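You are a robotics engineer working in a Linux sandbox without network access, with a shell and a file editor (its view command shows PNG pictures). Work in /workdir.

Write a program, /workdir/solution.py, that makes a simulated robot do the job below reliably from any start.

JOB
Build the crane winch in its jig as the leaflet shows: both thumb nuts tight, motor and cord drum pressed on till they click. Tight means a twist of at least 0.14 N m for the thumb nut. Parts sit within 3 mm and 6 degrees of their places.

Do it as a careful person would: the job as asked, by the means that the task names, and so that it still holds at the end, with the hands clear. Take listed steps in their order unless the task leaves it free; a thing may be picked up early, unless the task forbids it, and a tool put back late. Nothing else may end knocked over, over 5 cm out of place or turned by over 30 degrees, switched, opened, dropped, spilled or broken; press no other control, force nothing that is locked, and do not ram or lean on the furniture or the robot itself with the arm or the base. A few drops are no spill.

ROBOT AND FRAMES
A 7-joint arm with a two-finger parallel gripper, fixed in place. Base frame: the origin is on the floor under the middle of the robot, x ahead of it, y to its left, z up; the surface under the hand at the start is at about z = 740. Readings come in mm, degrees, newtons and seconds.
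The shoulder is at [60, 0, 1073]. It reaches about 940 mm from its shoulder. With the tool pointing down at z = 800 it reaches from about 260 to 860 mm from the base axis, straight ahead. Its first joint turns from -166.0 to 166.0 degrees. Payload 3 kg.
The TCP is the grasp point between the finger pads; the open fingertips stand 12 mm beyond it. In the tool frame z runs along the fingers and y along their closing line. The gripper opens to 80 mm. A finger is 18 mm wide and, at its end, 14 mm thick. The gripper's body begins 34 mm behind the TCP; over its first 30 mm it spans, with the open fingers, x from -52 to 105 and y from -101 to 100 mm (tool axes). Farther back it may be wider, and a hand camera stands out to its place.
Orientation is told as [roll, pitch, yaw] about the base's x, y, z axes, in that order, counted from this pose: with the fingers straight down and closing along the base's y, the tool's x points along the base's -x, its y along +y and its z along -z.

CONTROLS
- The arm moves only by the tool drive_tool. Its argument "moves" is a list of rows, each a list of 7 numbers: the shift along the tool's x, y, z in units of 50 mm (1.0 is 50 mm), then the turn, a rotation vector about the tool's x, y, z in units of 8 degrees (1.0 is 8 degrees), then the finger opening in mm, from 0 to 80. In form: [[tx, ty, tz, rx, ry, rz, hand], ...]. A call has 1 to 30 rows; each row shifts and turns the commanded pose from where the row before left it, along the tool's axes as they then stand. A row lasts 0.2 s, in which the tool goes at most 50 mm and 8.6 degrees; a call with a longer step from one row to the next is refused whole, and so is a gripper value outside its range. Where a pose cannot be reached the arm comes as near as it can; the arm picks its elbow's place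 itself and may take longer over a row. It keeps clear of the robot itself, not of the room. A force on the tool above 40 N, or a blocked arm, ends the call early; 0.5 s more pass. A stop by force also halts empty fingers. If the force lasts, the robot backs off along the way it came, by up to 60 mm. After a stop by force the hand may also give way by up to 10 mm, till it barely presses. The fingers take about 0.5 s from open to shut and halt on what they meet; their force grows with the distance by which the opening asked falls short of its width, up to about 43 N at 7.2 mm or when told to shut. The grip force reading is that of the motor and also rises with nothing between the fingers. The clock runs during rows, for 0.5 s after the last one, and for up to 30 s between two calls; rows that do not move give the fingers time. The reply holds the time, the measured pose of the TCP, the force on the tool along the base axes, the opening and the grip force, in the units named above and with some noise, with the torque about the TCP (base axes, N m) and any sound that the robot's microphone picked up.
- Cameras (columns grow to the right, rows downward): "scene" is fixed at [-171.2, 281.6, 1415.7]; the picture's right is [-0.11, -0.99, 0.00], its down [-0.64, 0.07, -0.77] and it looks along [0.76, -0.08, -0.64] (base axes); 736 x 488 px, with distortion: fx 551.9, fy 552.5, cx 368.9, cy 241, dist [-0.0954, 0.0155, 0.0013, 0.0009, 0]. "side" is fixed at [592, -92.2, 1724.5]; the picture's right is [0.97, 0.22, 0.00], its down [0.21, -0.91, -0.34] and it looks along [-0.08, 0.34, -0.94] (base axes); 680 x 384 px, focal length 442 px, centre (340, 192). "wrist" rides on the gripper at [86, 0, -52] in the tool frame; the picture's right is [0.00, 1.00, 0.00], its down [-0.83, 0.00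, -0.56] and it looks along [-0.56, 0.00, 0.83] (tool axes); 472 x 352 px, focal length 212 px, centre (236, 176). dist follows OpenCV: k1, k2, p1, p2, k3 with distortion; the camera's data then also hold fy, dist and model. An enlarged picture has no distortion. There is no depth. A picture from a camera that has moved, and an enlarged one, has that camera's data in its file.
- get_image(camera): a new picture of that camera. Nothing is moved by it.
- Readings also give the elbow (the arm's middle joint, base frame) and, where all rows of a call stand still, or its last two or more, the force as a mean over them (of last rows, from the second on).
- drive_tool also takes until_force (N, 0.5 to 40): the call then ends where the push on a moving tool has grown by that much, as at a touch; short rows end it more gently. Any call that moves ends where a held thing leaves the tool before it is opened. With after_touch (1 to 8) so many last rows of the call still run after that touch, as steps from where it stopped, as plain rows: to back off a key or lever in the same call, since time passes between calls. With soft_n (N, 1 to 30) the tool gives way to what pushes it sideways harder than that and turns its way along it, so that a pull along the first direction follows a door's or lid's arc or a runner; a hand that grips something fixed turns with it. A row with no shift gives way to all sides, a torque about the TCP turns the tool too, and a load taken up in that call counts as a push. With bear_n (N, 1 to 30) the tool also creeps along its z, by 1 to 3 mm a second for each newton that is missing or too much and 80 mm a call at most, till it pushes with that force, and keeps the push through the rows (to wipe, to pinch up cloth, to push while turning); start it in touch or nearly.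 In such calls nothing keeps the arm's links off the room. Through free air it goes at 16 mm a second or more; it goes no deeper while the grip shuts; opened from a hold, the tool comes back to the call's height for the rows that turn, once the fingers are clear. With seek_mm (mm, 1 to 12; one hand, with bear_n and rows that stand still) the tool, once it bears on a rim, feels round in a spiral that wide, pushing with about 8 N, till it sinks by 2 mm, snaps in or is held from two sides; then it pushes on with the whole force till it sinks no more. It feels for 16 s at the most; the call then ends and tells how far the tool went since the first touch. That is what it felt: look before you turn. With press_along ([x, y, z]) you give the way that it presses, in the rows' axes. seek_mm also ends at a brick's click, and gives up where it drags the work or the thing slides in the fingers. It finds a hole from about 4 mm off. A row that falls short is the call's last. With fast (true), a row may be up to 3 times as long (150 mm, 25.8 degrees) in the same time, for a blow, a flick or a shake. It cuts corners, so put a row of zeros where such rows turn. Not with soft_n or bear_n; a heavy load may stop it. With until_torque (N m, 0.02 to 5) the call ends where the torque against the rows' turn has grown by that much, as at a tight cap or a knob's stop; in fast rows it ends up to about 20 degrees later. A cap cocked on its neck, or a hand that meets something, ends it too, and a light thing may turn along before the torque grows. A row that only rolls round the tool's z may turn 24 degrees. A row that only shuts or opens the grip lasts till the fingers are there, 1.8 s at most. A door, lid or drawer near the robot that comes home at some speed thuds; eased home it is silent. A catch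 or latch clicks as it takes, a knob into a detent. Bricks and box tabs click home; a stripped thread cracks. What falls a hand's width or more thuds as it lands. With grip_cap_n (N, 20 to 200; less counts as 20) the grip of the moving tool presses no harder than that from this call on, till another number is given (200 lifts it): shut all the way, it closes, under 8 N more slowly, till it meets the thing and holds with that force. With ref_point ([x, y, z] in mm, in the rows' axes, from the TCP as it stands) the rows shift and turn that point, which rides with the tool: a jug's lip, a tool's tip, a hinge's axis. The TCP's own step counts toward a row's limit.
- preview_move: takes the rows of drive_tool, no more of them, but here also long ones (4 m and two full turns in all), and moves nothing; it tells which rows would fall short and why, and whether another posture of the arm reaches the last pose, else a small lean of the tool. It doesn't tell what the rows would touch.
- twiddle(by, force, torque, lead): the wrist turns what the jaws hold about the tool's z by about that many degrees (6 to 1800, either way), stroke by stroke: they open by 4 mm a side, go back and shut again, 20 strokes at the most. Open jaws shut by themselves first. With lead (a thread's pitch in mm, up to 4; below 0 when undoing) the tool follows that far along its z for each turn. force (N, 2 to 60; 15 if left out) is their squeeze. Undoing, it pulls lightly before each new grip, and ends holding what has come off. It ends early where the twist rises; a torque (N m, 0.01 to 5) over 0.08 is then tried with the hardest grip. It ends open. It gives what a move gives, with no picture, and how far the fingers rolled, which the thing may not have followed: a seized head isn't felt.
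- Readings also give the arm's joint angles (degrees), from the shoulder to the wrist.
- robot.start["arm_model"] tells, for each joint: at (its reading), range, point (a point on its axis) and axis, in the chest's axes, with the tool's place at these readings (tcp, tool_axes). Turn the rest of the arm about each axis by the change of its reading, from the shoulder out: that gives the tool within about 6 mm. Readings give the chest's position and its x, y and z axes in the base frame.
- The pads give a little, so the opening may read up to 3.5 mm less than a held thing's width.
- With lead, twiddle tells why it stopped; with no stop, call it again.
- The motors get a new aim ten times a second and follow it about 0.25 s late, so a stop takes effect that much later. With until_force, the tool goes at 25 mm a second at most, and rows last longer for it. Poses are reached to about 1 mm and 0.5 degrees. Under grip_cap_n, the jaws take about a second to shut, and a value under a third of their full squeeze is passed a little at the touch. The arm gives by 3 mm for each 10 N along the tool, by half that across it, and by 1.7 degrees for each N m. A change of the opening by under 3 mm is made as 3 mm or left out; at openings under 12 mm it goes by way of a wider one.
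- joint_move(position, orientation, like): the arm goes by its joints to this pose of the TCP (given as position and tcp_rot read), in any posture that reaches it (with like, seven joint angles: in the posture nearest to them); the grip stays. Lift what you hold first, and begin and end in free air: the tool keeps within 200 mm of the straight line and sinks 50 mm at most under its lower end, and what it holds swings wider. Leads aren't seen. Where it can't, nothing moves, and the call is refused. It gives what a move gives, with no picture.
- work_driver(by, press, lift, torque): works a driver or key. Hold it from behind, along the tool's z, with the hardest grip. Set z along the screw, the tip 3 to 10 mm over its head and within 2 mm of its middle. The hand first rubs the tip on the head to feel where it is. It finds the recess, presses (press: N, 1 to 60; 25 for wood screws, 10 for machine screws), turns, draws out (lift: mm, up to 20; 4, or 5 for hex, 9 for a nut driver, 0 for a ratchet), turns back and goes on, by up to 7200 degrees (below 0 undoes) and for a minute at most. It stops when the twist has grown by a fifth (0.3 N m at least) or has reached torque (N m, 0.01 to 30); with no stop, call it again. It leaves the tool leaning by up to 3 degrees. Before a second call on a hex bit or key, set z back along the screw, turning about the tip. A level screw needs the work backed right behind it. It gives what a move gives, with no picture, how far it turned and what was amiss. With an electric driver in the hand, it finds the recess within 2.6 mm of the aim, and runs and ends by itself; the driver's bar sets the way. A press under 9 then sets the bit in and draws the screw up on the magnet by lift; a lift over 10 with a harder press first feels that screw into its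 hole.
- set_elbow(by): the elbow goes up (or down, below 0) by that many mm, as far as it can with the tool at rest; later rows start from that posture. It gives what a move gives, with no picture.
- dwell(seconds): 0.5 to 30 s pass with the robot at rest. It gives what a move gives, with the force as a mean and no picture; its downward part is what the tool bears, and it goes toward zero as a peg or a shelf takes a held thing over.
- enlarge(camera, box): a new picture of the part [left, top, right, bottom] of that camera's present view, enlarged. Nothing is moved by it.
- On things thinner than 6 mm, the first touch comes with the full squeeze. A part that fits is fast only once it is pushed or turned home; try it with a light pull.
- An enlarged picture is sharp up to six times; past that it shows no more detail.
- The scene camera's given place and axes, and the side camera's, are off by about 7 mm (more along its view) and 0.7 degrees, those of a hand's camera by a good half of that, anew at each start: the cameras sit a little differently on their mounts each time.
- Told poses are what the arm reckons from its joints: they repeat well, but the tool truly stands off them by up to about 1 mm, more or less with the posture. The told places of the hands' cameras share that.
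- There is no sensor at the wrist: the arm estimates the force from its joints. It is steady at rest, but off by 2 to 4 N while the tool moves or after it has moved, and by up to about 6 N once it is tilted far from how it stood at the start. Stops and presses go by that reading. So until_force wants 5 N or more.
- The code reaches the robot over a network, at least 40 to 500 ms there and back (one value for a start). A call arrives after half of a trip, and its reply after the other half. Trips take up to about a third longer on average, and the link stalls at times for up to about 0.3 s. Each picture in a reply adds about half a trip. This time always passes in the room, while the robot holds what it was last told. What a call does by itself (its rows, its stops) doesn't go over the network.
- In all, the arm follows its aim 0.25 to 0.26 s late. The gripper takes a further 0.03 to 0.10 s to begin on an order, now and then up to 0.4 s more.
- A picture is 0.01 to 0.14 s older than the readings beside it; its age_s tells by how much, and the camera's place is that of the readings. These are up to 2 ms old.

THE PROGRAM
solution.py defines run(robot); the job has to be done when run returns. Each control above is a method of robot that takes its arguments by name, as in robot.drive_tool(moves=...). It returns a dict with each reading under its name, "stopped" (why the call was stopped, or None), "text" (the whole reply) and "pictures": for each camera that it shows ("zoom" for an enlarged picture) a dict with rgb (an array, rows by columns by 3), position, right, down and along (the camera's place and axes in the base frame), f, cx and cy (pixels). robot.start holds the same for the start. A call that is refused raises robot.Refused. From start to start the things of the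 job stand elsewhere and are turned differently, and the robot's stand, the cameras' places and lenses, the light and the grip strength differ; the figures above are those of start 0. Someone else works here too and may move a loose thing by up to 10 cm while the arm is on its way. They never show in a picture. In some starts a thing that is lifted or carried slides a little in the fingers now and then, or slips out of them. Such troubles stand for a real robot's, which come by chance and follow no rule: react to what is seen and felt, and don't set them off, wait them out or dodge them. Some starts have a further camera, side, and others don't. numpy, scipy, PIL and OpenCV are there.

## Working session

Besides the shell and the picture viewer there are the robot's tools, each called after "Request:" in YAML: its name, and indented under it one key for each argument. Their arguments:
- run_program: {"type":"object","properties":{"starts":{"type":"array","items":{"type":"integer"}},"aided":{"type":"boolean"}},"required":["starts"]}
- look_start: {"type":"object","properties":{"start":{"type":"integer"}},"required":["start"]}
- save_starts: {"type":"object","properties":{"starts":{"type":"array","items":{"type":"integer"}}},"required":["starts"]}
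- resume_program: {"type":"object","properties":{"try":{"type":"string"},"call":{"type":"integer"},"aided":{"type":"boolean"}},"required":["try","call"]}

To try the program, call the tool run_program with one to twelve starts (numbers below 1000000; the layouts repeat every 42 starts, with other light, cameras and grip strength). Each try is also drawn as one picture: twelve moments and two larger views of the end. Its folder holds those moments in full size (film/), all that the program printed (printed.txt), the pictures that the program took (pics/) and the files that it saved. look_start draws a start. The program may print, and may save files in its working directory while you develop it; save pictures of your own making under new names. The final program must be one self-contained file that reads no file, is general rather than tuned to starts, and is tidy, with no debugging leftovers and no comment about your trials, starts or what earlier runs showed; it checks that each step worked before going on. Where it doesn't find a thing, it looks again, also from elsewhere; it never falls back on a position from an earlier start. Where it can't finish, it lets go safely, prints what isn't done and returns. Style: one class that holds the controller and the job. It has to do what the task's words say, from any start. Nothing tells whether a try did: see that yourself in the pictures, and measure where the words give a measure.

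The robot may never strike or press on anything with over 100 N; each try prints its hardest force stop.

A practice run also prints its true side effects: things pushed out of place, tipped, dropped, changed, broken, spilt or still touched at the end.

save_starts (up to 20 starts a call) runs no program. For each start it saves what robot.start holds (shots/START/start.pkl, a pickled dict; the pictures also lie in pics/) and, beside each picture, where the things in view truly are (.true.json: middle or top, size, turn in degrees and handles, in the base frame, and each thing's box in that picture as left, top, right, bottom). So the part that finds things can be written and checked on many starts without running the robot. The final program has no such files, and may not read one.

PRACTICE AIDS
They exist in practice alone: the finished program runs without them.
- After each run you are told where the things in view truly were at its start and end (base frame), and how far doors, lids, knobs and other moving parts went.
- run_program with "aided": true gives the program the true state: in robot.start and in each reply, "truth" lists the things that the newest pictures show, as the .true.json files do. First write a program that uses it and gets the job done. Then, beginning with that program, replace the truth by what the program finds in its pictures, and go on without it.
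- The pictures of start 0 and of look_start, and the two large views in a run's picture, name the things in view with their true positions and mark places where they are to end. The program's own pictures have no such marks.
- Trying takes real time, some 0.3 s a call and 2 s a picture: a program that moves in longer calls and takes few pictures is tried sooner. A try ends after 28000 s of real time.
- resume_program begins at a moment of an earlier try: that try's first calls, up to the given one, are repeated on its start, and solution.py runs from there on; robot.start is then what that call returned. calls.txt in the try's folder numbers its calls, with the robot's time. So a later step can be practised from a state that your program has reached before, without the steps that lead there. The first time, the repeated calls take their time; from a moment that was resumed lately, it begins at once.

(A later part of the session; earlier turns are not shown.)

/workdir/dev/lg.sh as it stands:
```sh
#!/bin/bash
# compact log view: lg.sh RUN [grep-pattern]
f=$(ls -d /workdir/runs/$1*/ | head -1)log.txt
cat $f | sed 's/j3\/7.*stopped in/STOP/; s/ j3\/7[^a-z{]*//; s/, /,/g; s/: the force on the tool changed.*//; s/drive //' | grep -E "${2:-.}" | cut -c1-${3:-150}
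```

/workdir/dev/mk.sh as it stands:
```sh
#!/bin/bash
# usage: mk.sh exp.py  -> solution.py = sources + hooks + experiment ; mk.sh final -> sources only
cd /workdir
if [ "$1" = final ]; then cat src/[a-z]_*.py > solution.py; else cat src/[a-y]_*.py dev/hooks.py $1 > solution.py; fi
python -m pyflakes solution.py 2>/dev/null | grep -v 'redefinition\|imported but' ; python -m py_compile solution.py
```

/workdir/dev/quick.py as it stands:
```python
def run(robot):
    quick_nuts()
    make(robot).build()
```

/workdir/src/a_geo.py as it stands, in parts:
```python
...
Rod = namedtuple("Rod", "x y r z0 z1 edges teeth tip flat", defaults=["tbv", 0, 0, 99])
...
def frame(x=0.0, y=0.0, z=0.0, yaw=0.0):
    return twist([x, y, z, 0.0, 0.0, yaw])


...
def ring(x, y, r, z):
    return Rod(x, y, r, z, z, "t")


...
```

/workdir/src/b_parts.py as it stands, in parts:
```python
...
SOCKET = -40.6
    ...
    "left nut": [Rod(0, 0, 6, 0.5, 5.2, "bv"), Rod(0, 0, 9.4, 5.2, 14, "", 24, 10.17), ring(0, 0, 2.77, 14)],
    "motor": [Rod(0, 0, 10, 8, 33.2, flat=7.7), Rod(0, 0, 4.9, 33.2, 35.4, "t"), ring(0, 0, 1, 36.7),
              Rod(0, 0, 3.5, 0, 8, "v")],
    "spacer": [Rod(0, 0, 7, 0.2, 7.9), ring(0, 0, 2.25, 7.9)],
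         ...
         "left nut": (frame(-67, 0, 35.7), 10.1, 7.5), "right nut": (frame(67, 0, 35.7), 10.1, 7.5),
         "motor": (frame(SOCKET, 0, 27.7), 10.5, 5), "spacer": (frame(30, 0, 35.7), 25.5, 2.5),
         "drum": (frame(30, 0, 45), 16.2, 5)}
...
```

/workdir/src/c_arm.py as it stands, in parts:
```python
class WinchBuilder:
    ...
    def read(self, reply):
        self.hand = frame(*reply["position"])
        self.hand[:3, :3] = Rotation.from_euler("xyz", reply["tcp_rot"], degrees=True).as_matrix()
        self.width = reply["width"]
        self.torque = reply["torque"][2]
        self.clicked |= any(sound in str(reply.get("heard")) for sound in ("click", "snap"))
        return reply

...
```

View /tmp/m.png

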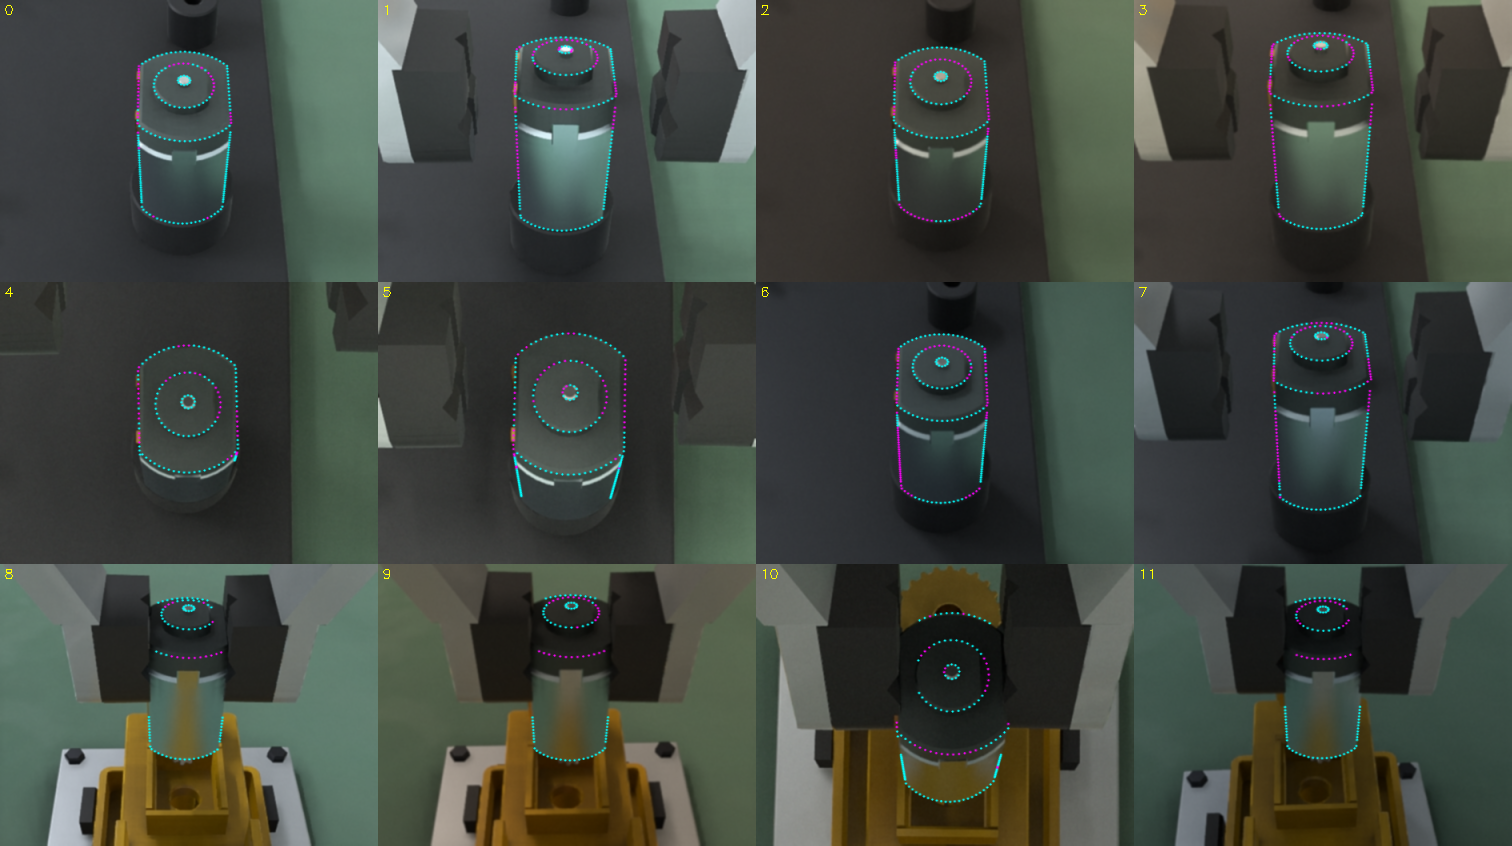

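```bash
cd /workdir && for r in 023_start0 024_start4 024_start5; do echo == $r; dev/lg.sh $r '.' 170 | awk '/<< insert motor/,/<< mount motor/' | grep -v TRUE;  dev/lg.sh $r '.' 170 | awk '/<< insert drum/,/<< mount drum/' | grep -v TRUE; done
```

```text
== 023_start0
<< insert motor True gap 2.5
>> press_home motor
#242 t413 n12 {'until_force': 15} p [-47.71,0.92,74.2] [1.2,30.1,180.7] F [-0.4,-0.8,0.6] T 0.23 w 14.1 g 43.1 STOP row 7
#243 t416 n12 {'until_force': 22} p [-47.64,0.99,72.8] [1.2,30.0,180.7] F [-0.2,-0.6,3.6] T 0.16 w 14.1 g 43.0 STOP row 8
    HEARD snap
<< press_home motor True gap -0.0
#244 t417 n3  p [-47.07,0.43,73.0] [1.2,30.1,180.2] F [0.1,-0.8,0.4] T 0.17 w 23.1 g 0.0
#245 t419 n5  p [-47.07,0.28,117.6] [1.2,30.1,180.2] F [-1.3,1.0,0.7] T 0.19 w 23.1 g 0.0
>> seated motor
   fit117 motor q=0.60 d [0.21,-0.33,-0.37,0.08,0.16,-0.09] at [-41.75,-0.06,37.22] 0.4 tilt 0.6
<< seated motor True 
<< mount motor True 
<< insert drum True gap 2.9
>> press_home drum
#285 t489 n13 {'until_force': 15} p [31.06,2.01,69.8] [0.4,0.3,165.1] F [-2.2,-2.1,1.5] T 0.06 w 28.3 g 41.4 STOP row 7
    HEARD snap
<< press_home drum True gap 2.0
#286 t491 n3  p [31.06,2.15,70.0] [0.3,0.3,165.1] F [-0.3,-1.3,1.7] T 0.08 w 38.4 g 0.0
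#287 t492 n5  p [30.57,1.66,115.2] [0.4,0.3,165.1] F [-0.1,-1.2,0.1] T 0.0 w 38.4 g 0.1
>> seated drum
   fit137 drum q=0.63 d [-0.54,-0.38,1.16,0.49,0.12,-0.0] at [30.27,1.24,55.1] 15.2 tilt 0.1
<< seated drum True 
<< mount drum True 
== 024_start4
<< insert motor True gap 2.9
>> press_home motor
#484 t871 n13 {'until_force': 15} p [-40.29,0.94,72.3] [0.5,1.1,179.5] F [2.1,0.1,0.1] T 0.1 w 14.3 g 37.3 STOP row 7
#485 t874 n12 {'until_force': 22} p [-40.43,0.65,70.0] [0.4,1.0,179.6] F [0.3,0.7,2.5] T 0.06 w 14.3 g 36.9 STOP row 9
    HEARD snap
<< press_home motor True gap -0.2
#486 t875 n3  p [-40.5,0.73,70.1] [0.4,1.0,179.6] F [0.4,0.7,0.0] T 0.03 w 23.3 g 0.1
#487 t877 n5  p [-40.29,0.37,114.4] [0.4,1.0,179.5] F [1.2,-0.3,-0.8] T 0.13 w 23.3 g 0.0
>> seated motor
   fit137 motor q=0.62 d [0.1,-0.16,-0.77,0.31,0.25,0.12] at [-40.42,0.6,36.91] 0.0 tilt 0.2
<< seated motor True 
<< mount motor True 
<< insert drum True gap 1.4
>> press_home drum
#527 t936 n12 {'until_force': 15} p [31.41,0.28,70.7] [0.3,0.6,165.2] F [-0.7,-1.2,2.5] T -0.01 w 28.3 g 37.2 STOP row 7
#528 t939 n12 {'until_force': 22} p [31.26,0.0,69.6] [0.3,0.5,165.3] F [0.5,-1.8,1.1] T 0.0 w 28.3 g 36.8 STOP row 9
    HEARD snap
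<< press_home drum True gap 0.2
#529 t940 n3  p [31.19,-0.21,69.2] [0.3,0.5,165.3] F [1.3,-0.7,0.2] T 0.0 w 37.3 g 0.2
#530 t942 n5  p [31.26,-0.28,113.6] [0.3,0.5,165.3] F [2.3,0.0,-0.2] T 0.04 w 37.3 g 0.0
>> seated drum
   fit157 drum q=0.67 d [-0.36,-0.37,-0.2,0.27,0.03,0.0] at [31.22,0.05,54.77] 15.0 tilt 0.1
<< seated drum True 
<< mount drum True 
== 024_start5
<< insert motor True gap 1.1
>> press_home motor
#330 t562 n12 {'until_force': 15} p [-40.73,0.7,71.3] [0.1,0.5,179.2] F [0.2,0.3,-0.2] T 0.16 w 14.3 g 36.7 STOP row 6
#331 t564 n12 {'until_force': 22} p [-41.51,0.63,70.2] [0.1,0.4,179.2] F [-0.5,0.7,1.2] T 0.09 w 14.3 g 36.3 STOP row 8
    HEARD snap
<< press_home motor True gap 0.0
#332 t566 n3  p [-40.66,1.2,70.1] [0.1,0.4,179.2] F [-0.1,0.5,0.0] T 0.04 w 23.2 g 0.0
#333 t567 n5  p [-40.31,0.84,114.9] [0.1,0.4,179.2] F [-0.2,-0.2,-0.7] T -0.04 w 23.2 g 0.0
>> seated motor
   fit125 motor q=0.59 d [0.18,0.05,-0.88,-0.03,0.09,0.06] at [-41.23,0.61,36.49] -0.1 tilt 0.2
<< seated motor True 
<< mount motor True 
<< insert drum True gap 1.2
>> press_home drum
#373 t625 n12 {'until_force': 15} p [30.4,1.11,69.6] [0.0,0.3,165.0] F [-2.2,0.2,0.7] T 0.07 w 28.8 g 36.2 STOP row 6
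#374 t627 n12 {'until_force': 22} p [29.84,0.96,68.6] [0.0,0.1,165.1] F [-2.6,1.0,0.7] T 0.01 w 28.8 g 36.1 STOP row 8
    HEARD snap
<< press_home drum True gap 0.2
#375 t628 n3  p [29.98,0.82,67.6] [0.0,0.1,165.1] F [-1.4,1.3,-0.5] T -0.02 w 37.8 g 0.0
#376 t630 n5  p [30.12,0.4,113.3] [0.0,0.1,165.1] F [-1.1,1.6,-1.9] T 0.01 w 37.8 g 0.1
>> seated drum
   fit145 drum q=0.52 d [0.5,-0.07,-0.14,-0.03,0.03,0.0] at [29.56,1.27,54.38] 0.1 tilt 0.1
<< seated drum True 
<< mount drum True 
```

```bash
cd /workdir && python - <<'E'
import re
p='src/b_parts.py'; s=open(p).read()
s=s.replace('''[Rod(0, 0, 10, 8, 33.2, flat=7.7), Rod(0, 0, 4.9, 33.2, 35.4, "t"), ring(0, 0, 1, 36.7),
              Rod(0, 0, 3.5, 0, 8, "v")]''','''[Rod(0, 0, 10, 9.7, 33.7, flat=7.55), Rod(0, 0, 4.9, 33.7, 36, "t"), ring(0, 0, 1, 37.1),
              Rod(0, 0, 3.5, 0, 9.7, "v")]''')
s=s.replace('(frame(SOCKET, 0, 27.7), 10.5, 5)','(frame(SOCKET, 0, 26.6), 9.8, 6)')
open(p,'w').write(s)
E
dev/mk.sh dev/quick.py
```

```text
(no output)
```

Request:
run_program:
  starts: [6,8,9,10,11,12,13,14,15,16,17,18]
  aided: true

```text
start 6: the program ran to its end; ended at 382 s after 242 calls; force stops 0; side effects: none; picture: runs/025_start6/film.png
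truly, at the start (base frame, mm): winch case middle [484.0, 501.0, 763.0], turned -86.0 degrees; long shaft middle [788.0, 165.0, 775.0], turned 140.0 degrees; red gear middle [814.0, 79.0, 756.0], turned 140.0 degrees; green gear middle [864.0, 37.0, 756.0], turned 140.0 degrees; white gear middle [764.0, 120.0, 756.0], turned 140.0 degrees; bridge plate middle [384.0, 237.0, 746.0], turned 110.0 degrees; spacer middle [556.0, 195.0, 744.0], turned 146.0 degrees; thumb nut middle [477.0, 117.0, 747.0], turned 95.0 degrees; thumb nut middle [746.0, 34.0, 747.0], turned 11.0 degrees; winch motor middle [897.0, 72.0, 766.0], turned -40.0 degrees; cord drum middle [646.0, 337.0, 752.0], turned 37.0 degrees
truly, at the end (base frame, mm): winch case middle [631.0, 242.0, 773.0], turned -45.0 degrees; long shaft middle [656.0, 217.0, 782.0], turned 178.0 degrees; red gear middle [656.0, 217.0, 772.0], turned 120.0 degrees; green gear middle [638.0, 236.0, 772.0], turned 90.0 degrees; white gear middle [621.0, 253.0, 772.0], turned 150.0 degrees; bridge plate middle [635.0, 238.0, 789.0], turned -45.0 degrees; spacer middle [556.0, 195.0, 744.0], turned 146.0 degrees; thumb nut middle [588.0, 286.0, 798.0], turned 90.0 degrees; thumb nut middle [718.0, 105.0, 749.0], turned 134.0 degrees; winch motor middle [896.0, 72.0, 766.0], turned -39.0 degrees; cord drum middle [646.0, 337.0, 752.0], turned 37.0 degrees
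Stopped: the right nut was not found. Not done: right nut, motor, spacer, drum.

start 8: the program ran to its end; ended at 415 s after 290 calls; force stops 0; side effects: none; picture: runs/025_start8/film.png
truly, at the start (base frame, mm): winch case middle [464.0, 400.0, 763.0], turned -132.0 degrees; long shaft middle [815.0, 172.0, 775.0], turned 118.0 degrees; short shaft middle [836.0, 132.0, 763.0], turned 118.0 degrees; short shaft middle [857.0, 93.0, 763.0], turned 118.0 degrees; red gear middle [806.0, 82.0, 756.0], turned 118.0 degrees; green gear middle [837.0, 25.0, 756.0], turned 118.0 degrees; white gear middle [775.0, 139.0, 756.0], turned 118.0 degrees; bridge plate middle [316.0, 291.0, 746.0], turned -156.0 degrees; spacer middle [380.0, 221.0, 744.0], turned 80.0 degrees; thumb nut middle [592.0, 351.0, 747.0], turned -10.0 degrees; thumb nut middle [549.0, 18.0, 747.0], turned -71.0 degrees; winch motor middle [880.0, 44.0, 766.0], turned -62.0 degrees; cord drum middle [396.0, 83.0, 752.0], turned -40.0 degrees
truly, at the end (base frame, mm): winch case middle [596.0, 207.0, 773.0], turned -45.0 degrees; short shaft middle [585.0, 217.0, 770.0], turned 146.0 degrees; red gear middle [621.0, 182.0, 772.0], turned 135.0 degrees; green gear middle [602.0, 200.0, 772.0], turned 105.0 degrees; white gear middle [585.0, 217.0, 772.0], turned 150.0 degrees; bridge plate middle [600.0, 203.0, 789.0], turned -45.0 degrees; spacer middle [621.0, 182.0, 790.0], turned 65.0 degrees; thumb nut middle [552.0, 250.0, 798.0], turned 0.0 degrees; thumb nut middle [647.0, 156.0, 798.0], turned -105.0 degrees; winch motor middle [571.0, 232.0, 796.0], turned -46.0 degrees; cord drum middle [621.0, 182.0, 807.0], turned -24.0 degrees; gear stand middle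 [824.0, 94.0, 749.0], turned -62.0 degrees; leaflet middle [790.0, 424.0, 873.0], turned -43.0 degrees
The winch is built.

start 9: the program ran to its end; ended at 450 s after 316 calls; force stops 0; side effects: none; picture: runs/025_start9/film.png
truly, at the start (base frame, mm): winch case middle [434.0, 432.0, 763.0], turned 93.0 degrees; long shaft middle [773.0, 137.0, 775.0], turned 107.0 degrees; red gear middle [747.0, 51.0, 756.0], turned 107.0 degrees; green gear middle [766.0, -12.0, 756.0], turned 107.0 degrees; white gear middle [728.0, 113.0, 756.0], turned 107.0 degrees; bridge plate middle [245.0, 366.0, 746.0], turned -155.0 degrees; spacer middle [601.0, 309.0, 744.0], turned 159.0 degrees; thumb nut middle [380.0, 238.0, 747.0], turned 137.0 degrees; thumb nut middle [454.0, 171.0, 747.0], turned 157.0 degrees; winch motor middle [812.0, -1.0, 766.0], turned -73.0 degrees; cord drum middle [671.0, 313.0, 752.0], turned 166.0 degrees
truly, at the end (base frame, mm): winch case middle [561.0, 242.0, 773.0], turned -45.0 degrees; short shaft middle [550.0, 252.0, 770.0], turned -170.0 degrees; red gear middle [586.0, 217.0, 772.0], turned 90.0 degrees; green gear middle [567.0, 235.0, 772.0], turned 90.0 degrees; white gear middle [550.0, 252.0, 772.0], turned 105.0 degrees; bridge plate middle [565.0, 238.0, 789.0], turned -45.0 degrees; spacer middle [586.0, 217.0, 790.0], turned 143.0 degrees; thumb nut middle [612.0, 191.0, 798.0], turned 75.0 degrees; thumb nut middle [517.0, 286.0, 798.0], turned 121.0 degrees; winch motor middle [536.0, 267.0, 796.0], turned -45.0 degrees; cord drum middle [586.0, 217.0, 807.0], turned -135.0 degrees; leaflet middle [719.0, 462.0, 873.0], turned -43.0 degrees; gear stand middle [767.0, 57.0, 749.0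], turned -73.0 degrees
The winch is built.

start 10: the program ran to its end; ended at 435 s after 297 calls; force stops 0; side effects: none; picture: runs/025_start10/film.png
truly, at the start (base frame, mm): winch case middle [450.0, 498.0, 763.0], turned 180.0 degrees; long shaft middle [747.0, 74.0, 775.0], turned 148.0 degrees; red gear middle [783.0, -8.0, 756.0], turned 148.0 degrees; green gear middle [838.0, -43.0, 756.0], turned 148.0 degrees; white gear middle [728.0, 26.0, 756.0], turned 148.0 degrees; bridge plate middle [333.0, 296.0, 746.0], turned -151.0 degrees; spacer middle [776.0, 241.0, 744.0], turned -52.0 degrees; thumb nut middle [742.0, 342.0, 747.0], turned 32.0 degrees; thumb nut middle [530.0, 129.0, 747.0], turned -124.0 degrees; winch motor middle [866.0, -5.0, 766.0], turned -32.0 degrees; cord drum middle [659.0, 105.0, 752.0], turned -24.0 degrees
truly, at the end (base frame, mm): winch case middle [631.0, 242.0, 773.0], turned -45.0 degrees; short shaft middle [620.0, 253.0, 770.0], turned 89.0 degrees; red gear middle [656.0, 218.0, 772.0], turned 120.0 degrees; green gear middle [637.0, 236.0, 772.0], turned 105.0 degrees; white gear middle [620.0, 253.0, 772.0], turned 165.0 degrees; bridge plate middle [635.0, 239.0, 789.0], turned -45.0 degrees; thumb nut middle [682.0, 191.0, 798.0], turned 45.0 degrees; thumb nut middle [587.0, 286.0, 798.0], turned -105.0 degrees; winch motor middle [606.0, 268.0, 796.0], turned -45.0 degrees; cord drum middle [656.0, 218.0, 807.0], turned -9.0 degrees; leaflet middle [820.0, 460.0, 873.0], turned -43.0 degrees; gear stand middle [794.0, 9.0, 749.0], turned -32.0 degrees
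The winch is built.

start 11: the program ran to its end; ended at 414 s after 290 calls; force stops 0; side effects: none; picture: runs/025_start11/film.png
truly, at the start (base frame, mm): winch case middle [538.0, 358.0, 763.0], turned -25.0 degrees; long shaft middle [796.0, 19.0, 775.0], turned 130.0 degrees; red gear middle [807.0, -70.0, 756.0], turned 130.0 degrees; green gear middle [849.0, -120.0, 756.0], turned 130.0 degrees; white gear middle [765.0, -21.0, 756.0], turned 130.0 degrees; bridge plate middle [505.0, 131.0, 746.0], turned -42.0 degrees; spacer middle [856.0, 61.0, 744.0], turned 109.0 degrees; thumb nut middle [458.0, 243.0, 747.0], turned 57.0 degrees; thumb nut middle [699.0, -96.0, 747.0], turned 61.0 degrees; winch motor middle [887.0, -92.0, 766.0], turned -50.0 degrees; cord drum middle [817.0, 165.0, 752.0], turned -120.0 degrees; centre column middle [330.0, 542.0, 801.0], turned -45.0 degrees; top knob middle [210.0, 443.0, 755.0], turned -45.0 degrees; collar middle [267.0, 486.0, 744.0], turned 135.0 degrees
truly, at the end (base frame, mm): winch case middle [702.0, 171.0, 773.0], turned -45.0 degrees; short shaft middle [692.0, 182.0, 770.0], turned 156.0 degrees; red gear middle [727.0, 146.0, 772.0], turned -180.0 degrees; green gear middle [709.0, 165.0, 772.0], turned 90.0 degrees; white gear middle [692.0, 182.0, 772.0], turned 150.0 degrees; bridge plate middle [706.0, 168.0, 789.0], turned -45.0 degrees; thumb nut middle [658.0, 215.0, 798.0], turned 45.0 degrees; thumb nut middle [753.0, 120.0, 798.0], turned 150.0 degrees; winch motor middle [677.0, 197.0, 796.0], turned -45.0 degrees; cord drum middle [727.0, 147.0, 807.0], turned -59.0 degrees; leaflet middle [930.0, 279.0, 873.0], turned -39.0 degrees; gear stand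 middle [822.0, -58.0, 749.0], turned -50.0 degrees
The winch is built.

start 12: the program ran to its end; ended at 443 s after 296 calls; force stops 0; side effects: none; picture: runs/025_start12/film.png
truly, at the start (base frame, mm): winch case middle [23.0, 687.0, 763.0], turned 4.0 degrees; long shaft middle [343.0, 653.0, 775.0], turned 168.0 degrees; short shaft middle [387.0, 644.0, 763.0], turned 168.0 degrees; short shaft middle [431.0, 634.0, 763.0], turned 168.0 degrees; red gear middle [406.0, 589.0, 756.0], turned 168.0 degrees; green gear middle [470.0, 575.0, 756.0], turned 168.0 degrees; white gear middle [343.0, 602.0, 756.0], turned 168.0 degrees; bridge plate middle [-65.0, 425.0, 746.0], turned -94.0 degrees; spacer middle [217.0, 409.0, 744.0], turned 134.0 degrees; thumb nut middle [205.0, 708.0, 747.0], turned 122.0 degrees; thumb nut middle [261.0, 545.0, 747.0], turned 23.0 degrees; winch motor middle [483.0, 620.0, 766.0], turned -12.0 degrees; cord drum middle [343.0, 499.0, 752.0], turned 155.0 degrees; gear stand middle [410.0, 608.0, 749.0], turned -12.0 degrees
truly, at the end (base frame, mm): winch case middle [126.0, 567.0, 773.0], turned 0.0 degrees; short shaft middle [111.0, 568.0, 770.0], turned 116.0 degrees; red gear middle [161.0, 567.0, 772.0], turned -135.0 degrees; green gear middle [135.0, 568.0, 772.0], turned -120.0 degrees; white gear middle [111.0, 568.0, 772.0], turned -165.0 degrees; bridge plate middle [131.0, 568.0, 789.0], turned 0.0 degrees; thumb nut middle [198.0, 567.0, 798.0], turned 135.0 degrees; thumb nut middle [64.0, 567.0, 798.0], turned 45.0 degrees; winch motor middle [91.0, 568.0, 796.0], turned -1.0 degrees; cord drum middle [161.0, 568.0, 807.0], turned 170.0 degrees; leaflet middle [95.0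, 851.0, 873.0], turned -2.0 degrees; gear stand middle [411.0, 609.0, 749.0], turned -12.0 degrees
The winch is built.

start 13: the program ran to its end; ended at 476 s after 309 calls; force stops 0; side effects: none; picture: runs/025_start13/film.png
truly, at the start (base frame, mm): winch case middle [508.0, 353.0, 763.0], turned 96.0 degrees; long shaft middle [776.0, 20.0, 775.0], turned 147.0 degrees; red gear middle [812.0, -63.0, 756.0], turned 147.0 degrees; green gear middle [866.0, -98.0, 756.0], turned 147.0 degrees; white gear middle [757.0, -27.0, 756.0], turned 147.0 degrees; bridge plate middle [314.0, 295.0, 746.0], turned -94.0 degrees; spacer middle [715.0, 56.0, 744.0], turned 140.0 degrees; thumb nut middle [569.0, -60.0, 747.0], turned 79.0 degrees; thumb nut middle [534.0, 50.0, 747.0], turned -86.0 degrees; winch motor middle [894.0, -60.0, 766.0], turned -33.0 degrees; cord drum middle [812.0, 149.0, 752.0], turned 151.0 degrees; gear stand middle [823.0, -46.0, 749.0], turned -33.0 degrees
truly, at the end (base frame, mm): winch case middle [630.0, 171.0, 773.0], turned -45.0 degrees; short shaft middle [620.0, 182.0, 770.0], turned 179.0 degrees; red gear middle [655.0, 147.0, 772.0], turned 135.0 degrees; green gear middle [637.0, 165.0, 772.0], turned 104.0 degrees; white gear middle [620.0, 182.0, 772.0], turned 165.0 degrees; bridge plate middle [634.0, 168.0, 789.0], turned -45.0 degrees; thumb nut middle [681.0, 120.0, 798.0], turned 45.0 degrees; thumb nut middle [586.0, 215.0, 798.0], turned -75.0 degrees; winch motor middle [606.0, 197.0, 796.0], turned -45.0 degrees; cord drum middle [655.0, 147.0, 807.0], turned -179.0 degrees; leaflet middle [831.0, 369.0, 873.0], turned -44.0 degrees; gear stand middle [822.0, -46.0,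 749.0], turned -33.0 degrees
The winch is built.

start 14: the program ran to its end; ended at 489 s after 302 calls; force stops 0; side effects: none; picture: runs/025_start14/film.png
truly, at the start (base frame, mm): winch case middle [424.0, 395.0, 763.0], turned -41.0 degrees; long shaft middle [733.0, 70.0, 775.0], turned 146.0 degrees; red gear middle [767.0, -13.0, 756.0], turned 146.0 degrees; green gear middle [821.0, -49.0, 756.0], turned 146.0 degrees; white gear middle [713.0, 23.0, 756.0], turned 146.0 degrees; bridge plate middle [365.0, 233.0, 746.0], turned -82.0 degrees; spacer middle [852.0, 201.0, 744.0], turned 72.0 degrees; thumb nut middle [495.0, 137.0, 747.0], turned -2.0 degrees; thumb nut middle [546.0, -65.0, 747.0], turned -111.0 degrees; winch motor middle [850.0, -11.0, 766.0], turned -34.0 degrees; cord drum middle [555.0, 115.0, 752.0], turned -168.0 degrees; top knob middle [104.0, 479.0, 755.0], turned -45.0 degrees; leaflet middle [714.0, 428.0, 873.0], turned -33.0 degrees
truly, at the end (base frame, mm): winch case middle [596.0, 207.0, 773.0], turned -45.0 degrees; short shaft middle [585.0, 218.0, 770.0], turned 87.0 degrees; red gear middle [621.0, 182.0, 772.0], turned 135.0 degrees; green gear middle [602.0, 201.0, 772.0], turned 90.0 degrees; white gear middle [585.0, 218.0, 772.0], turned 165.0 degrees; bridge plate middle [600.0, 204.0, 789.0], turned -45.0 degrees; thumb nut middle [552.0, 251.0, 798.0], turned 105.0 degrees; thumb nut middle [647.0, 156.0, 798.0], turned -135.0 degrees; winch motor middle [571.0, 232.0, 796.0], turned -45.0 degrees; cord drum middle [621.0, 182.0, 807.0], turned -93.0 degrees; leaflet middle [714.0, 428.0, 873.0], turned -33.0 degrees; gear stand middle [778.0, 3.0, 749.0], turned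 -34.0 degrees
The winch is built.

start 15: the program ran to its end; ended at 179 s after 68 calls; force stops 1, the hardest at 40 N; side effects: none; picture: runs/025_start15/film.png
truly, at the start (base frame, mm): winch case middle [511.0, 361.0, 763.0], turned 135.0 degrees; long shaft middle [826.0, 76.0, 775.0], turned 125.0 degrees; red gear middle [827.0, -15.0, 756.0], turned 125.0 degrees; green gear middle [865.0, -68.0, 756.0], turned 125.0 degrees; white gear middle [790.0, 39.0, 756.0], turned 125.0 degrees; bridge plate middle [476.0, 179.0, 746.0], turned 124.0 degrees; spacer middle [769.0, 259.0, 744.0], turned 91.0 degrees; thumb nut middle [559.0, 84.0, 747.0], turned 6.0 degrees; thumb nut middle [606.0, -34.0, 747.0], turned -110.0 degrees; winch motor middle [905.0, -44.0, 766.0], turned -55.0 degrees; cord drum middle [713.0, -111.0, 752.0], turned -7.0 degrees; leaflet middle [761.0, 472.0, 873.0], turned -48.0 degrees
truly, at the end (base frame, mm): winch case middle [667.0, 207.0, 773.0], turned -45.0 degrees; long shaft middle [826.0, 76.0, 775.0], turned 125.0 degrees; red gear middle [827.0, -15.0, 756.0], turned 125.0 degrees; green gear middle [865.0, -68.0, 756.0], turned 125.0 degrees; white gear middle [790.0, 39.0, 756.0], turned 125.0 degrees; bridge plate middle [476.0, 179.0, 746.0], turned 124.0 degrees; spacer middle [769.0, 259.0, 744.0], turned 91.0 degrees; thumb nut middle [559.0, 84.0, 747.0], turned 6.0 degrees; thumb nut middle [606.0, -34.0, 747.0], turned -110.0 degrees; winch motor middle [905.0, -44.0, 766.0], turned -55.0 degrees; cord drum middle [713.0, -111.0, 752.0], turned -7.0 degrees
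Stopped: the case was not found. Not done: case, left shaft, middle shaft, long shaft, red gear, green gear, white gear, bridge, left nut, right nut, motor, spacer, drum.

start 16: the program ran to its end; ended at 483 s after 295 calls; force stops 0; side effects: none; picture: runs/025_start16/film.png
truly, at the start (base frame, mm): winch case middle [521.0, 450.0, 763.0], turned -84.0 degrees; long shaft middle [761.0, 83.0, 775.0], turned 169.0 degrees; red gear middle [824.0, 20.0, 756.0], turned 169.0 degrees; green gear middle [888.0, 7.0, 756.0], turned 169.0 degrees; white gear middle [761.0, 32.0, 756.0], turned 169.0 degrees; bridge plate middle [383.0, 327.0, 746.0], turned 83.0 degrees; spacer middle [555.0, 267.0, 744.0], turned 128.0 degrees; thumb nut middle [424.0, 194.0, 747.0], turned -93.0 degrees; thumb nut middle [776.0, 272.0, 747.0], turned 93.0 degrees; winch motor middle [900.0, 52.0, 766.0], turned -11.0 degrees; cord drum middle [736.0, 372.0, 752.0], turned 61.0 degrees; centre column middle [295.0, 648.0, 801.0], turned -45.0 degrees; top knob middle [175.0, 549.0, 755.0], turned -45.0 degrees; collar middle [231.0, 592.0, 744.0], turned 135.0 degrees; crown gear middle [111.0, 613.0, 748.0], turned -45.0 degrees
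truly, at the end (base frame, mm): winch case middle [667.0, 277.0, 773.0], turned -45.0 degrees; short shaft middle [656.0, 288.0, 770.0], turned -168.0 degrees; red gear middle [692.0, 253.0, 772.0], turned -165.0 degrees; green gear middle [674.0, 271.0, 772.0], turned 136.0 degrees; white gear middle [657.0, 288.0, 772.0], turned -179.0 degrees; bridge plate middle [671.0, 274.0, 789.0], turned -45.0 degrees; thumb nut middle [718.0, 226.0, 798.0], turned -150.0 degrees; thumb nut middle [623.0, 321.0, 798.0], turned -180.0 degrees; winch motor middle [642.0, 303.0, 796.0], turned -45.0 degrees; cord drum middle [692.0, 253.0, 807.0], turned 16.0 degrees; leaflet middle [839.0, 499.0, 873.0], turned -39.0 degrees; gear stand middle [828.0, 39.0, 749.0], turned -11.0 degrees
The winch is built.

start 17: the program ran to its end; ended at 553 s after 300 calls; force stops 0; side effects: none; picture: runs/025_start17/film.png
truly, at the start (base frame, mm): winch case middle [411.0, 543.0, 763.0], turned -33.0 degrees; long shaft middle [637.0, 135.0, 775.0], turned 143.0 degrees; short shaft middle [673.0, 108.0, 763.0], turned 143.0 degrees; short shaft middle [708.0, 81.0, 763.0], turned 143.0 degrees; red gear middle [666.0, 50.0, 756.0], turned 143.0 degrees; green gear middle [718.0, 10.0, 756.0], turned 143.0 degrees; white gear middle [614.0, 90.0, 756.0], turned 143.0 degrees; bridge plate middle [366.0, 282.0, 746.0], turned 147.0 degrees; spacer middle [673.0, 220.0, 744.0], turned 176.0 degrees; thumb nut middle [454.0, 297.0, 747.0], turned -4.0 degrees; thumb nut middle [694.0, 271.0, 747.0], turned 32.0 degrees; winch motor middle [749.0, 46.0, 766.0], turned -37.0 degrees; cord drum middle [849.0, 160.0, 752.0], turned 163.0 degrees; gear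 stand middle [678.0, 66.0, 749.0], turned -37.0 degrees
truly, at the end (base frame, mm): winch case middle [561.0, 313.0, 773.0], turned -45.0 degrees; short shaft middle [550.0, 323.0, 770.0], turned 85.0 degrees; red gear middle [586.0, 288.0, 772.0], turned 135.0 degrees; green gear middle [568.0, 306.0, 772.0], turned -90.0 degrees; white gear middle [550.0, 323.0, 772.0], turned 165.0 degrees; bridge plate middle [565.0, 309.0, 789.0], turned -45.0 degrees; spacer middle [586.0, 288.0, 790.0], turned -169.0 degrees; thumb nut middle [612.0, 262.0, 798.0], turned 0.0 degrees; thumb nut middle [517.0, 356.0, 798.0], turned -14.0 degrees; winch motor middle [536.0, 338.0, 796.0], turned -45.0 degrees; cord drum middle [586.0, 288.0, 807.0], turned 147.0 degrees; leaflet middle [659.0, 544.0, 873.0], turned -43.0 degrees; gear stand middle [678.0, 65.0, 749.0], turned -37.0 degrees
The winch is built.

start 18: the program ran to its end; ended at 423 s after 262 calls; force stops 0; side effects: none; picture: runs/025_start18/film.png
truly, at the start (base frame, mm): winch case middle [482.0, 508.0, 763.0], turned -57.0 degrees; long shaft middle [800.0, 100.0, 775.0], turned 134.0 degrees; red gear middle [817.0, 12.0, 756.0], turned 134.0 degrees; green gear middle [862.0, -35.0, 756.0], turned 134.0 degrees; white gear middle [772.0, 58.0, 756.0], turned 134.0 degrees; bridge plate middle [366.0, 353.0, 746.0], turned 160.0 degrees; spacer middle [577.0, 314.0, 744.0], turned 5.0 degrees; thumb nut middle [770.0, 205.0, 747.0], turned -89.0 degrees; thumb nut middle [475.0, 94.0, 747.0], turned -71.0 degrees; winch motor middle [898.0, -4.0, 766.0], turned -46.0 degrees; cord drum middle [612.0, -1.0, 752.0], turned 91.0 degrees; gear stand middle [831.0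, 26.0, 749.0], turned -46.0 degrees
truly, at the end (base frame, mm): winch case middle [666.0, 206.0, 773.0], turned -45.0 degrees; long shaft middle [691.0, 181.0, 782.0], turned 44.0 degrees; red gear middle [691.0, 181.0, 772.0], turned -179.0 degrees; green gear middle [673.0, 200.0, 772.0], turned 71.0 degrees; white gear middle [655.0, 216.0, 772.0], turned 151.0 degrees; bridge plate middle [669.0, 202.0, 789.0], turned -45.0 degrees; spacer middle [577.0, 314.0, 744.0], turned 5.0 degrees; thumb nut middle [818.0, 244.0, 750.0], turned 49.0 degrees; thumb nut middle [622.0, 250.0, 798.0], turned -76.0 degrees; winch motor middle [898.0, -5.0, 766.0], turned -45.0 degrees; cord drum middle [612.0, -1.0, 752.0], turned 91.0 degrees; gear stand middle [831.0, 25.0, 749.0], turned -45.0 degrees; leaflet middle [846.0, 374.0, 873.0], turned -42.0 degrees
Stopped: the right nut was not found. Not done: right nut, motor, spacer, drum.
```

```bash
cd /workdir; dev/sum.sh 025; for s in 6 18; do echo == $s; dev/lg.sh 025_start$s '.' 190 | awk '/>> mount right nut/,0' | grep -v 'take_stock' | head -32; done
```

```text
== 025_start10: 297 434.5 s dr | The winch is built.
    grip28.0
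== 025_start11: 290 413.6 s dr | The winch is built.
    grip39.6
== 025_start12: 296 442.5 s dr | The winch is built.
    grip28.3
== 025_start13: 309 476.4 s dr | The winch is built.
    grip42.0; insert bridge True gap 0.9 x3
== 025_start14: 302 488.8 s dr | The winch is built.
    grip21.0; insert motor True gap 2.4 x3
== 025_start15: 68 178.8 s dri | Stopped: the case was not found. Not done: case, left shaft, middle shaft, long shaft, red gear, green gear, white gear, bridge, left nut, right nut, 
    grip27.6; seek(case)#48; STOP#48:stopped in row 3: the force on the tool passed its limit at 40 N (the ; insert case False gap 9.3 x2; put_down#50; search case#52
== 025_start16: 295 482.6 s dr | The winch is built.
    grip32.6
== 025_start17: 300 552.4 s dr | The winch is built.
    grip43.9; search right nut#208
== 025_start18: 262 423.0 s dr | Stopped: the right nut was not found. Not done: right nut, motor, spacer, drum.
    search case#19; grip29.2; STOP#224:stopped in row 7: the held thing left the tool; the commanded pose is; insert right nut False gap 21.5 x0; put_down#224; search right nut#226; mount right nut False#227; search right nut#229; search right nut#233; search right nut#237; search right nut#241; search right nut#245; search right nut#249; search right nut#253; search right nut#257
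== 025_start6: 242 381.6 s dr | Stopped: the right nut was not found. Not done: right nut, motor, spacer, drum.
    grip28.0; STOP#30:stopped in row 5: the held thing left the tool; the commanded pose is ; HEARD thud#30; insert case False gap 110.3 x0; put_down#30; search case#32; mount case False#33; STOP#224:stopped in row 8: the held thing left the tool; the commanded pose is; insert right nut False gap 23.0 x0; put_down#224; search right nut#226
== 025_start8: 290 415.2 s dr | The winch is built.
    grip35.1
== 025_start9: 316 449.9 s dr | The winch is built.
    grip33.9; insert middle shaft True gap 0.0 x3; search drum#286
== 6
>> mount right nut
>> pick right nut
#216 t333 n12  p [225.86,-65.72,53.5] [0.0,-0.1,-14.9] F [0.1,-1.1,-3.9] T 0.1 w 36.0 g 0.0
    TRUE moved thumb nut [-67.0,1.0,57.7] yaw 135.2 tilt 0
   fit105 left nut q=0.90 d [-1.61,1.25,0.34,0.0,-0.0,-4.15] at [222.39,-64.75,0.34] -4.1 tilt 0.0
#218 t334 n1  p [224.02,-64.32,39.1] [0.0,0.0,-19.1] F [-0.3,0.7,-1.3] T -0.05 w 36.0 g 0.0
#219 t335 n5 {'until_force': 10} p [223.74,-64.6,18.4] [-0.1,0.0,-19.0] F [-0.1,-0.8,-1.4] T 0.22 w 36.0 g 0.1
   fit106 left nut q=0.80 d [0.09,0.13,0.19,-0.0,-0.0,-0.05] at [222.49,-64.63,0.53] -4.2 tilt 0.0
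#221 t338 n7  p [222.96,-64.39,19.1] [-0.1,0.0,-19.0] F [1.3,-0.9,-1.9] T -0.01 w 36.0 g 0.1
#222 t339 n3  p [222.96,-64.39,19.0] [-0.1,0.0,-19.0] F [1.4,-0.7,-1.9] T -0.02 w 19.0 g 28.7
#223 t341 n7  p [222.68,-64.11,43.2] [-0.1,0.0,-19.0] F [0.3,0.1,-2.8] T -0.09 w 19.0 g 28.5
<< pick right nut True 
>> insert right nut
#224 t343 n14  p [140.47,-29.37,87.3] [-0.2,-0.2,23.1] F [0.7,-0.3,-1.9] T -0.18 w 0.0 g 21.1 STOP row 8: the held thing left the tool; the commanded pose is  
<< insert right nut False gap 23.0
>> put_down
#225 t345 n3  p [140.19,-29.22,87.2] [-0.1,-0.1,22.9] F [0.5,-0.3,-1.7] T -0.14 w 26.9 g 0.0
#226 t347 n5  p [140.12,-29.58,132.8] [-0.1,-0.1,22.9] F [0.4,1.2,-2.7] T -0.06 w 26.9 g 0.1
<< put_down  
>> search right nut
#227 t350 n16  p [139.9,-139.89,270.2] [0.3,8.1,90.0] F [-1.3,-0.6,-3.3] T 0.0 w 79.9 g 0.1
    TRUE moved thumb nut [153.0,-34.3,8.7] yaw 179.2 tilt 51
#229 t355 n10  p [-169.58,-214.97,269.8] [0.1,8.0,89.9] F [-0.9,-0.3,-1.9] T 0.07 w 79.9 g 0.0
#231 t359 n11  p [190.27,-215.46,270.1] [0.1,8.0,89.9] F [-1.7,-1.0,-3.2] T 0.07 w 79.9 g 0.1
#233 t363 n7  p [0.06,-215.5,269.8] [0.1,8.0,89.9] F [-1.1,-2.7,-1.4] T 0.04 w 79.9 g 0.0
#235 t367 n10  p [-280.19,-119.72,270.8] [0.1,8.0,90.0] F [-0.9,-0.6,-3.6] T 0.03 w 79.9 g 0.0
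#237 t372 n16  p [280.62,-119.86,269.6] [0.2,8.0,89.9] F [-1.6,-0.8,-0.5] T 0.08 w 79.9 g 0.1
#239 t377 n11  p [-0.07,-330.12,270.4] [0.1,8.0,89.9] F [-0.4,0.6,-2.2] T 0.03 w 79.9 g 0.1
#241 t380 n3  p [0.21,-329.98,270.4] [0.1,8.0,89.9] F [-0.2,0.8,-2.2] T 0.04 w 79.9 g 0.1
#242 t382 n5  p [-0.21,-329.69,315.9] [0.1,8.0,89.9] F [-0.9,-0.7,-3.5] T -0.06 w 79.9 g 0.1
== 18
>> mount right nut
>> pick right nut
#217 t334 n19  p [69.79,77.77,53.6] [0.2,10.0,105.2] F [0.5,1.2,-0.2] T -0.05 w 35.8 g 0.0
    TRUE moved thumb nut [-67.5,0.3,57.4] yaw -30.8 tilt 0
   fit102 left nut q=0.91 d [-1.16,-3.49,0.27,0.0,-0.0,1.42] at [68.84,72.51,0.27] 1.4 tilt 0.0
#219 t336 n1  p [69.1,74.8,40.5] [0.1,9.9,106.6] F [0.7,1.1,0.9] T -0.16 w 35.8 g 0.0
#220 t337 n5 {'until_force': 10} p [68.17,75.15,20.6] [0.2,9.9,106.6] F [1.8,1.5,1.2] T 0.17 w 35.8 g 0.0
   fit103 left nut q=0.84 d [-0.01,-0.12,0.11,0.0,0.0,0.05] at [68.83,72.38,0.38] 1.5 tilt 0.0
#222 t339 n3  p [68.17,75.15,20.7] [0.2,9.9,106.6] F [1.7,1.5,1.4] T 0.17 w 18.6 g 29.5
#223 t341 n7  p [68.67,74.23,45.6] [0.2,9.9,106.6] F [0.6,0.5,0.4] T -0.17 w 18.6 g 29.1
<< pick right nut True 
>> insert right nut
#224 t342 n8  p [68.26,2.67,88.2] [-0.2,9.6,75.1] F [1.1,1.6,0.4] T 0.02 w 0.0 g 22.5 STOP row 7: the held thing left the tool; the commanded pose is  
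<< insert right nut False gap 21.5
>> put_down
#225 t344 n3  p [68.4,2.81,88.4] [-0.2,9.6,75.2] F [0.9,1.8,0.4] T -0.02 w 27.0 g 0.0
#226 t345 n5  p [68.47,2.74,132.9] [-0.2,9.6,75.2] F [1.8,1.0,-0.3] T -0.22 w 27.0 g 0.1
<< put_down  
>> search right nut
#227 t348 n9  p [67.87,-110.19,269.6] [0.0,8.0,89.9] F [-1.1,0.6,1.6] T -0.06 w 80.0 g 0.2
    TRUE moved thumb nut [74.8,135.2,9.4] yaw 94.2 tilt 90
<< search right nut  
<< mount right nut False 
>> mount right nut
>> pick right nut
#229 t353 n15  p [78.9,131.97,53.2] [-0.2,-9.9,105.1] F [0.8,1.6,0.3] T 0.02 w 35.4 g 0.2
   fit104 left nut q=0.27 d [-2.46,2.14,-0.42,-0.0,-0.0,2.81] at [75.54,136.14,-0.42] 2.8 tilt 0.0
>> search right nut
#231 t357 n14  p [78.3,-100.24,269.8] [0.2,8.0,89.9] F [2.2,2.3,-0.3] T -0.05 w 80.0 g 0.0
<< search right nut  
#233 t362 n14  p [78.55,131.9,53.1] [-0.1,-10.0,105.1] F [0.3,-0.3,0.4] T 0.07 w 35.4 g 0.0
   fit105 left nut q=0.26 d [-1.81,1.84,0.0,-0.0,-0.0,0.12] at [76.19,135.84,0.0] 0.1 tilt 0.0
```

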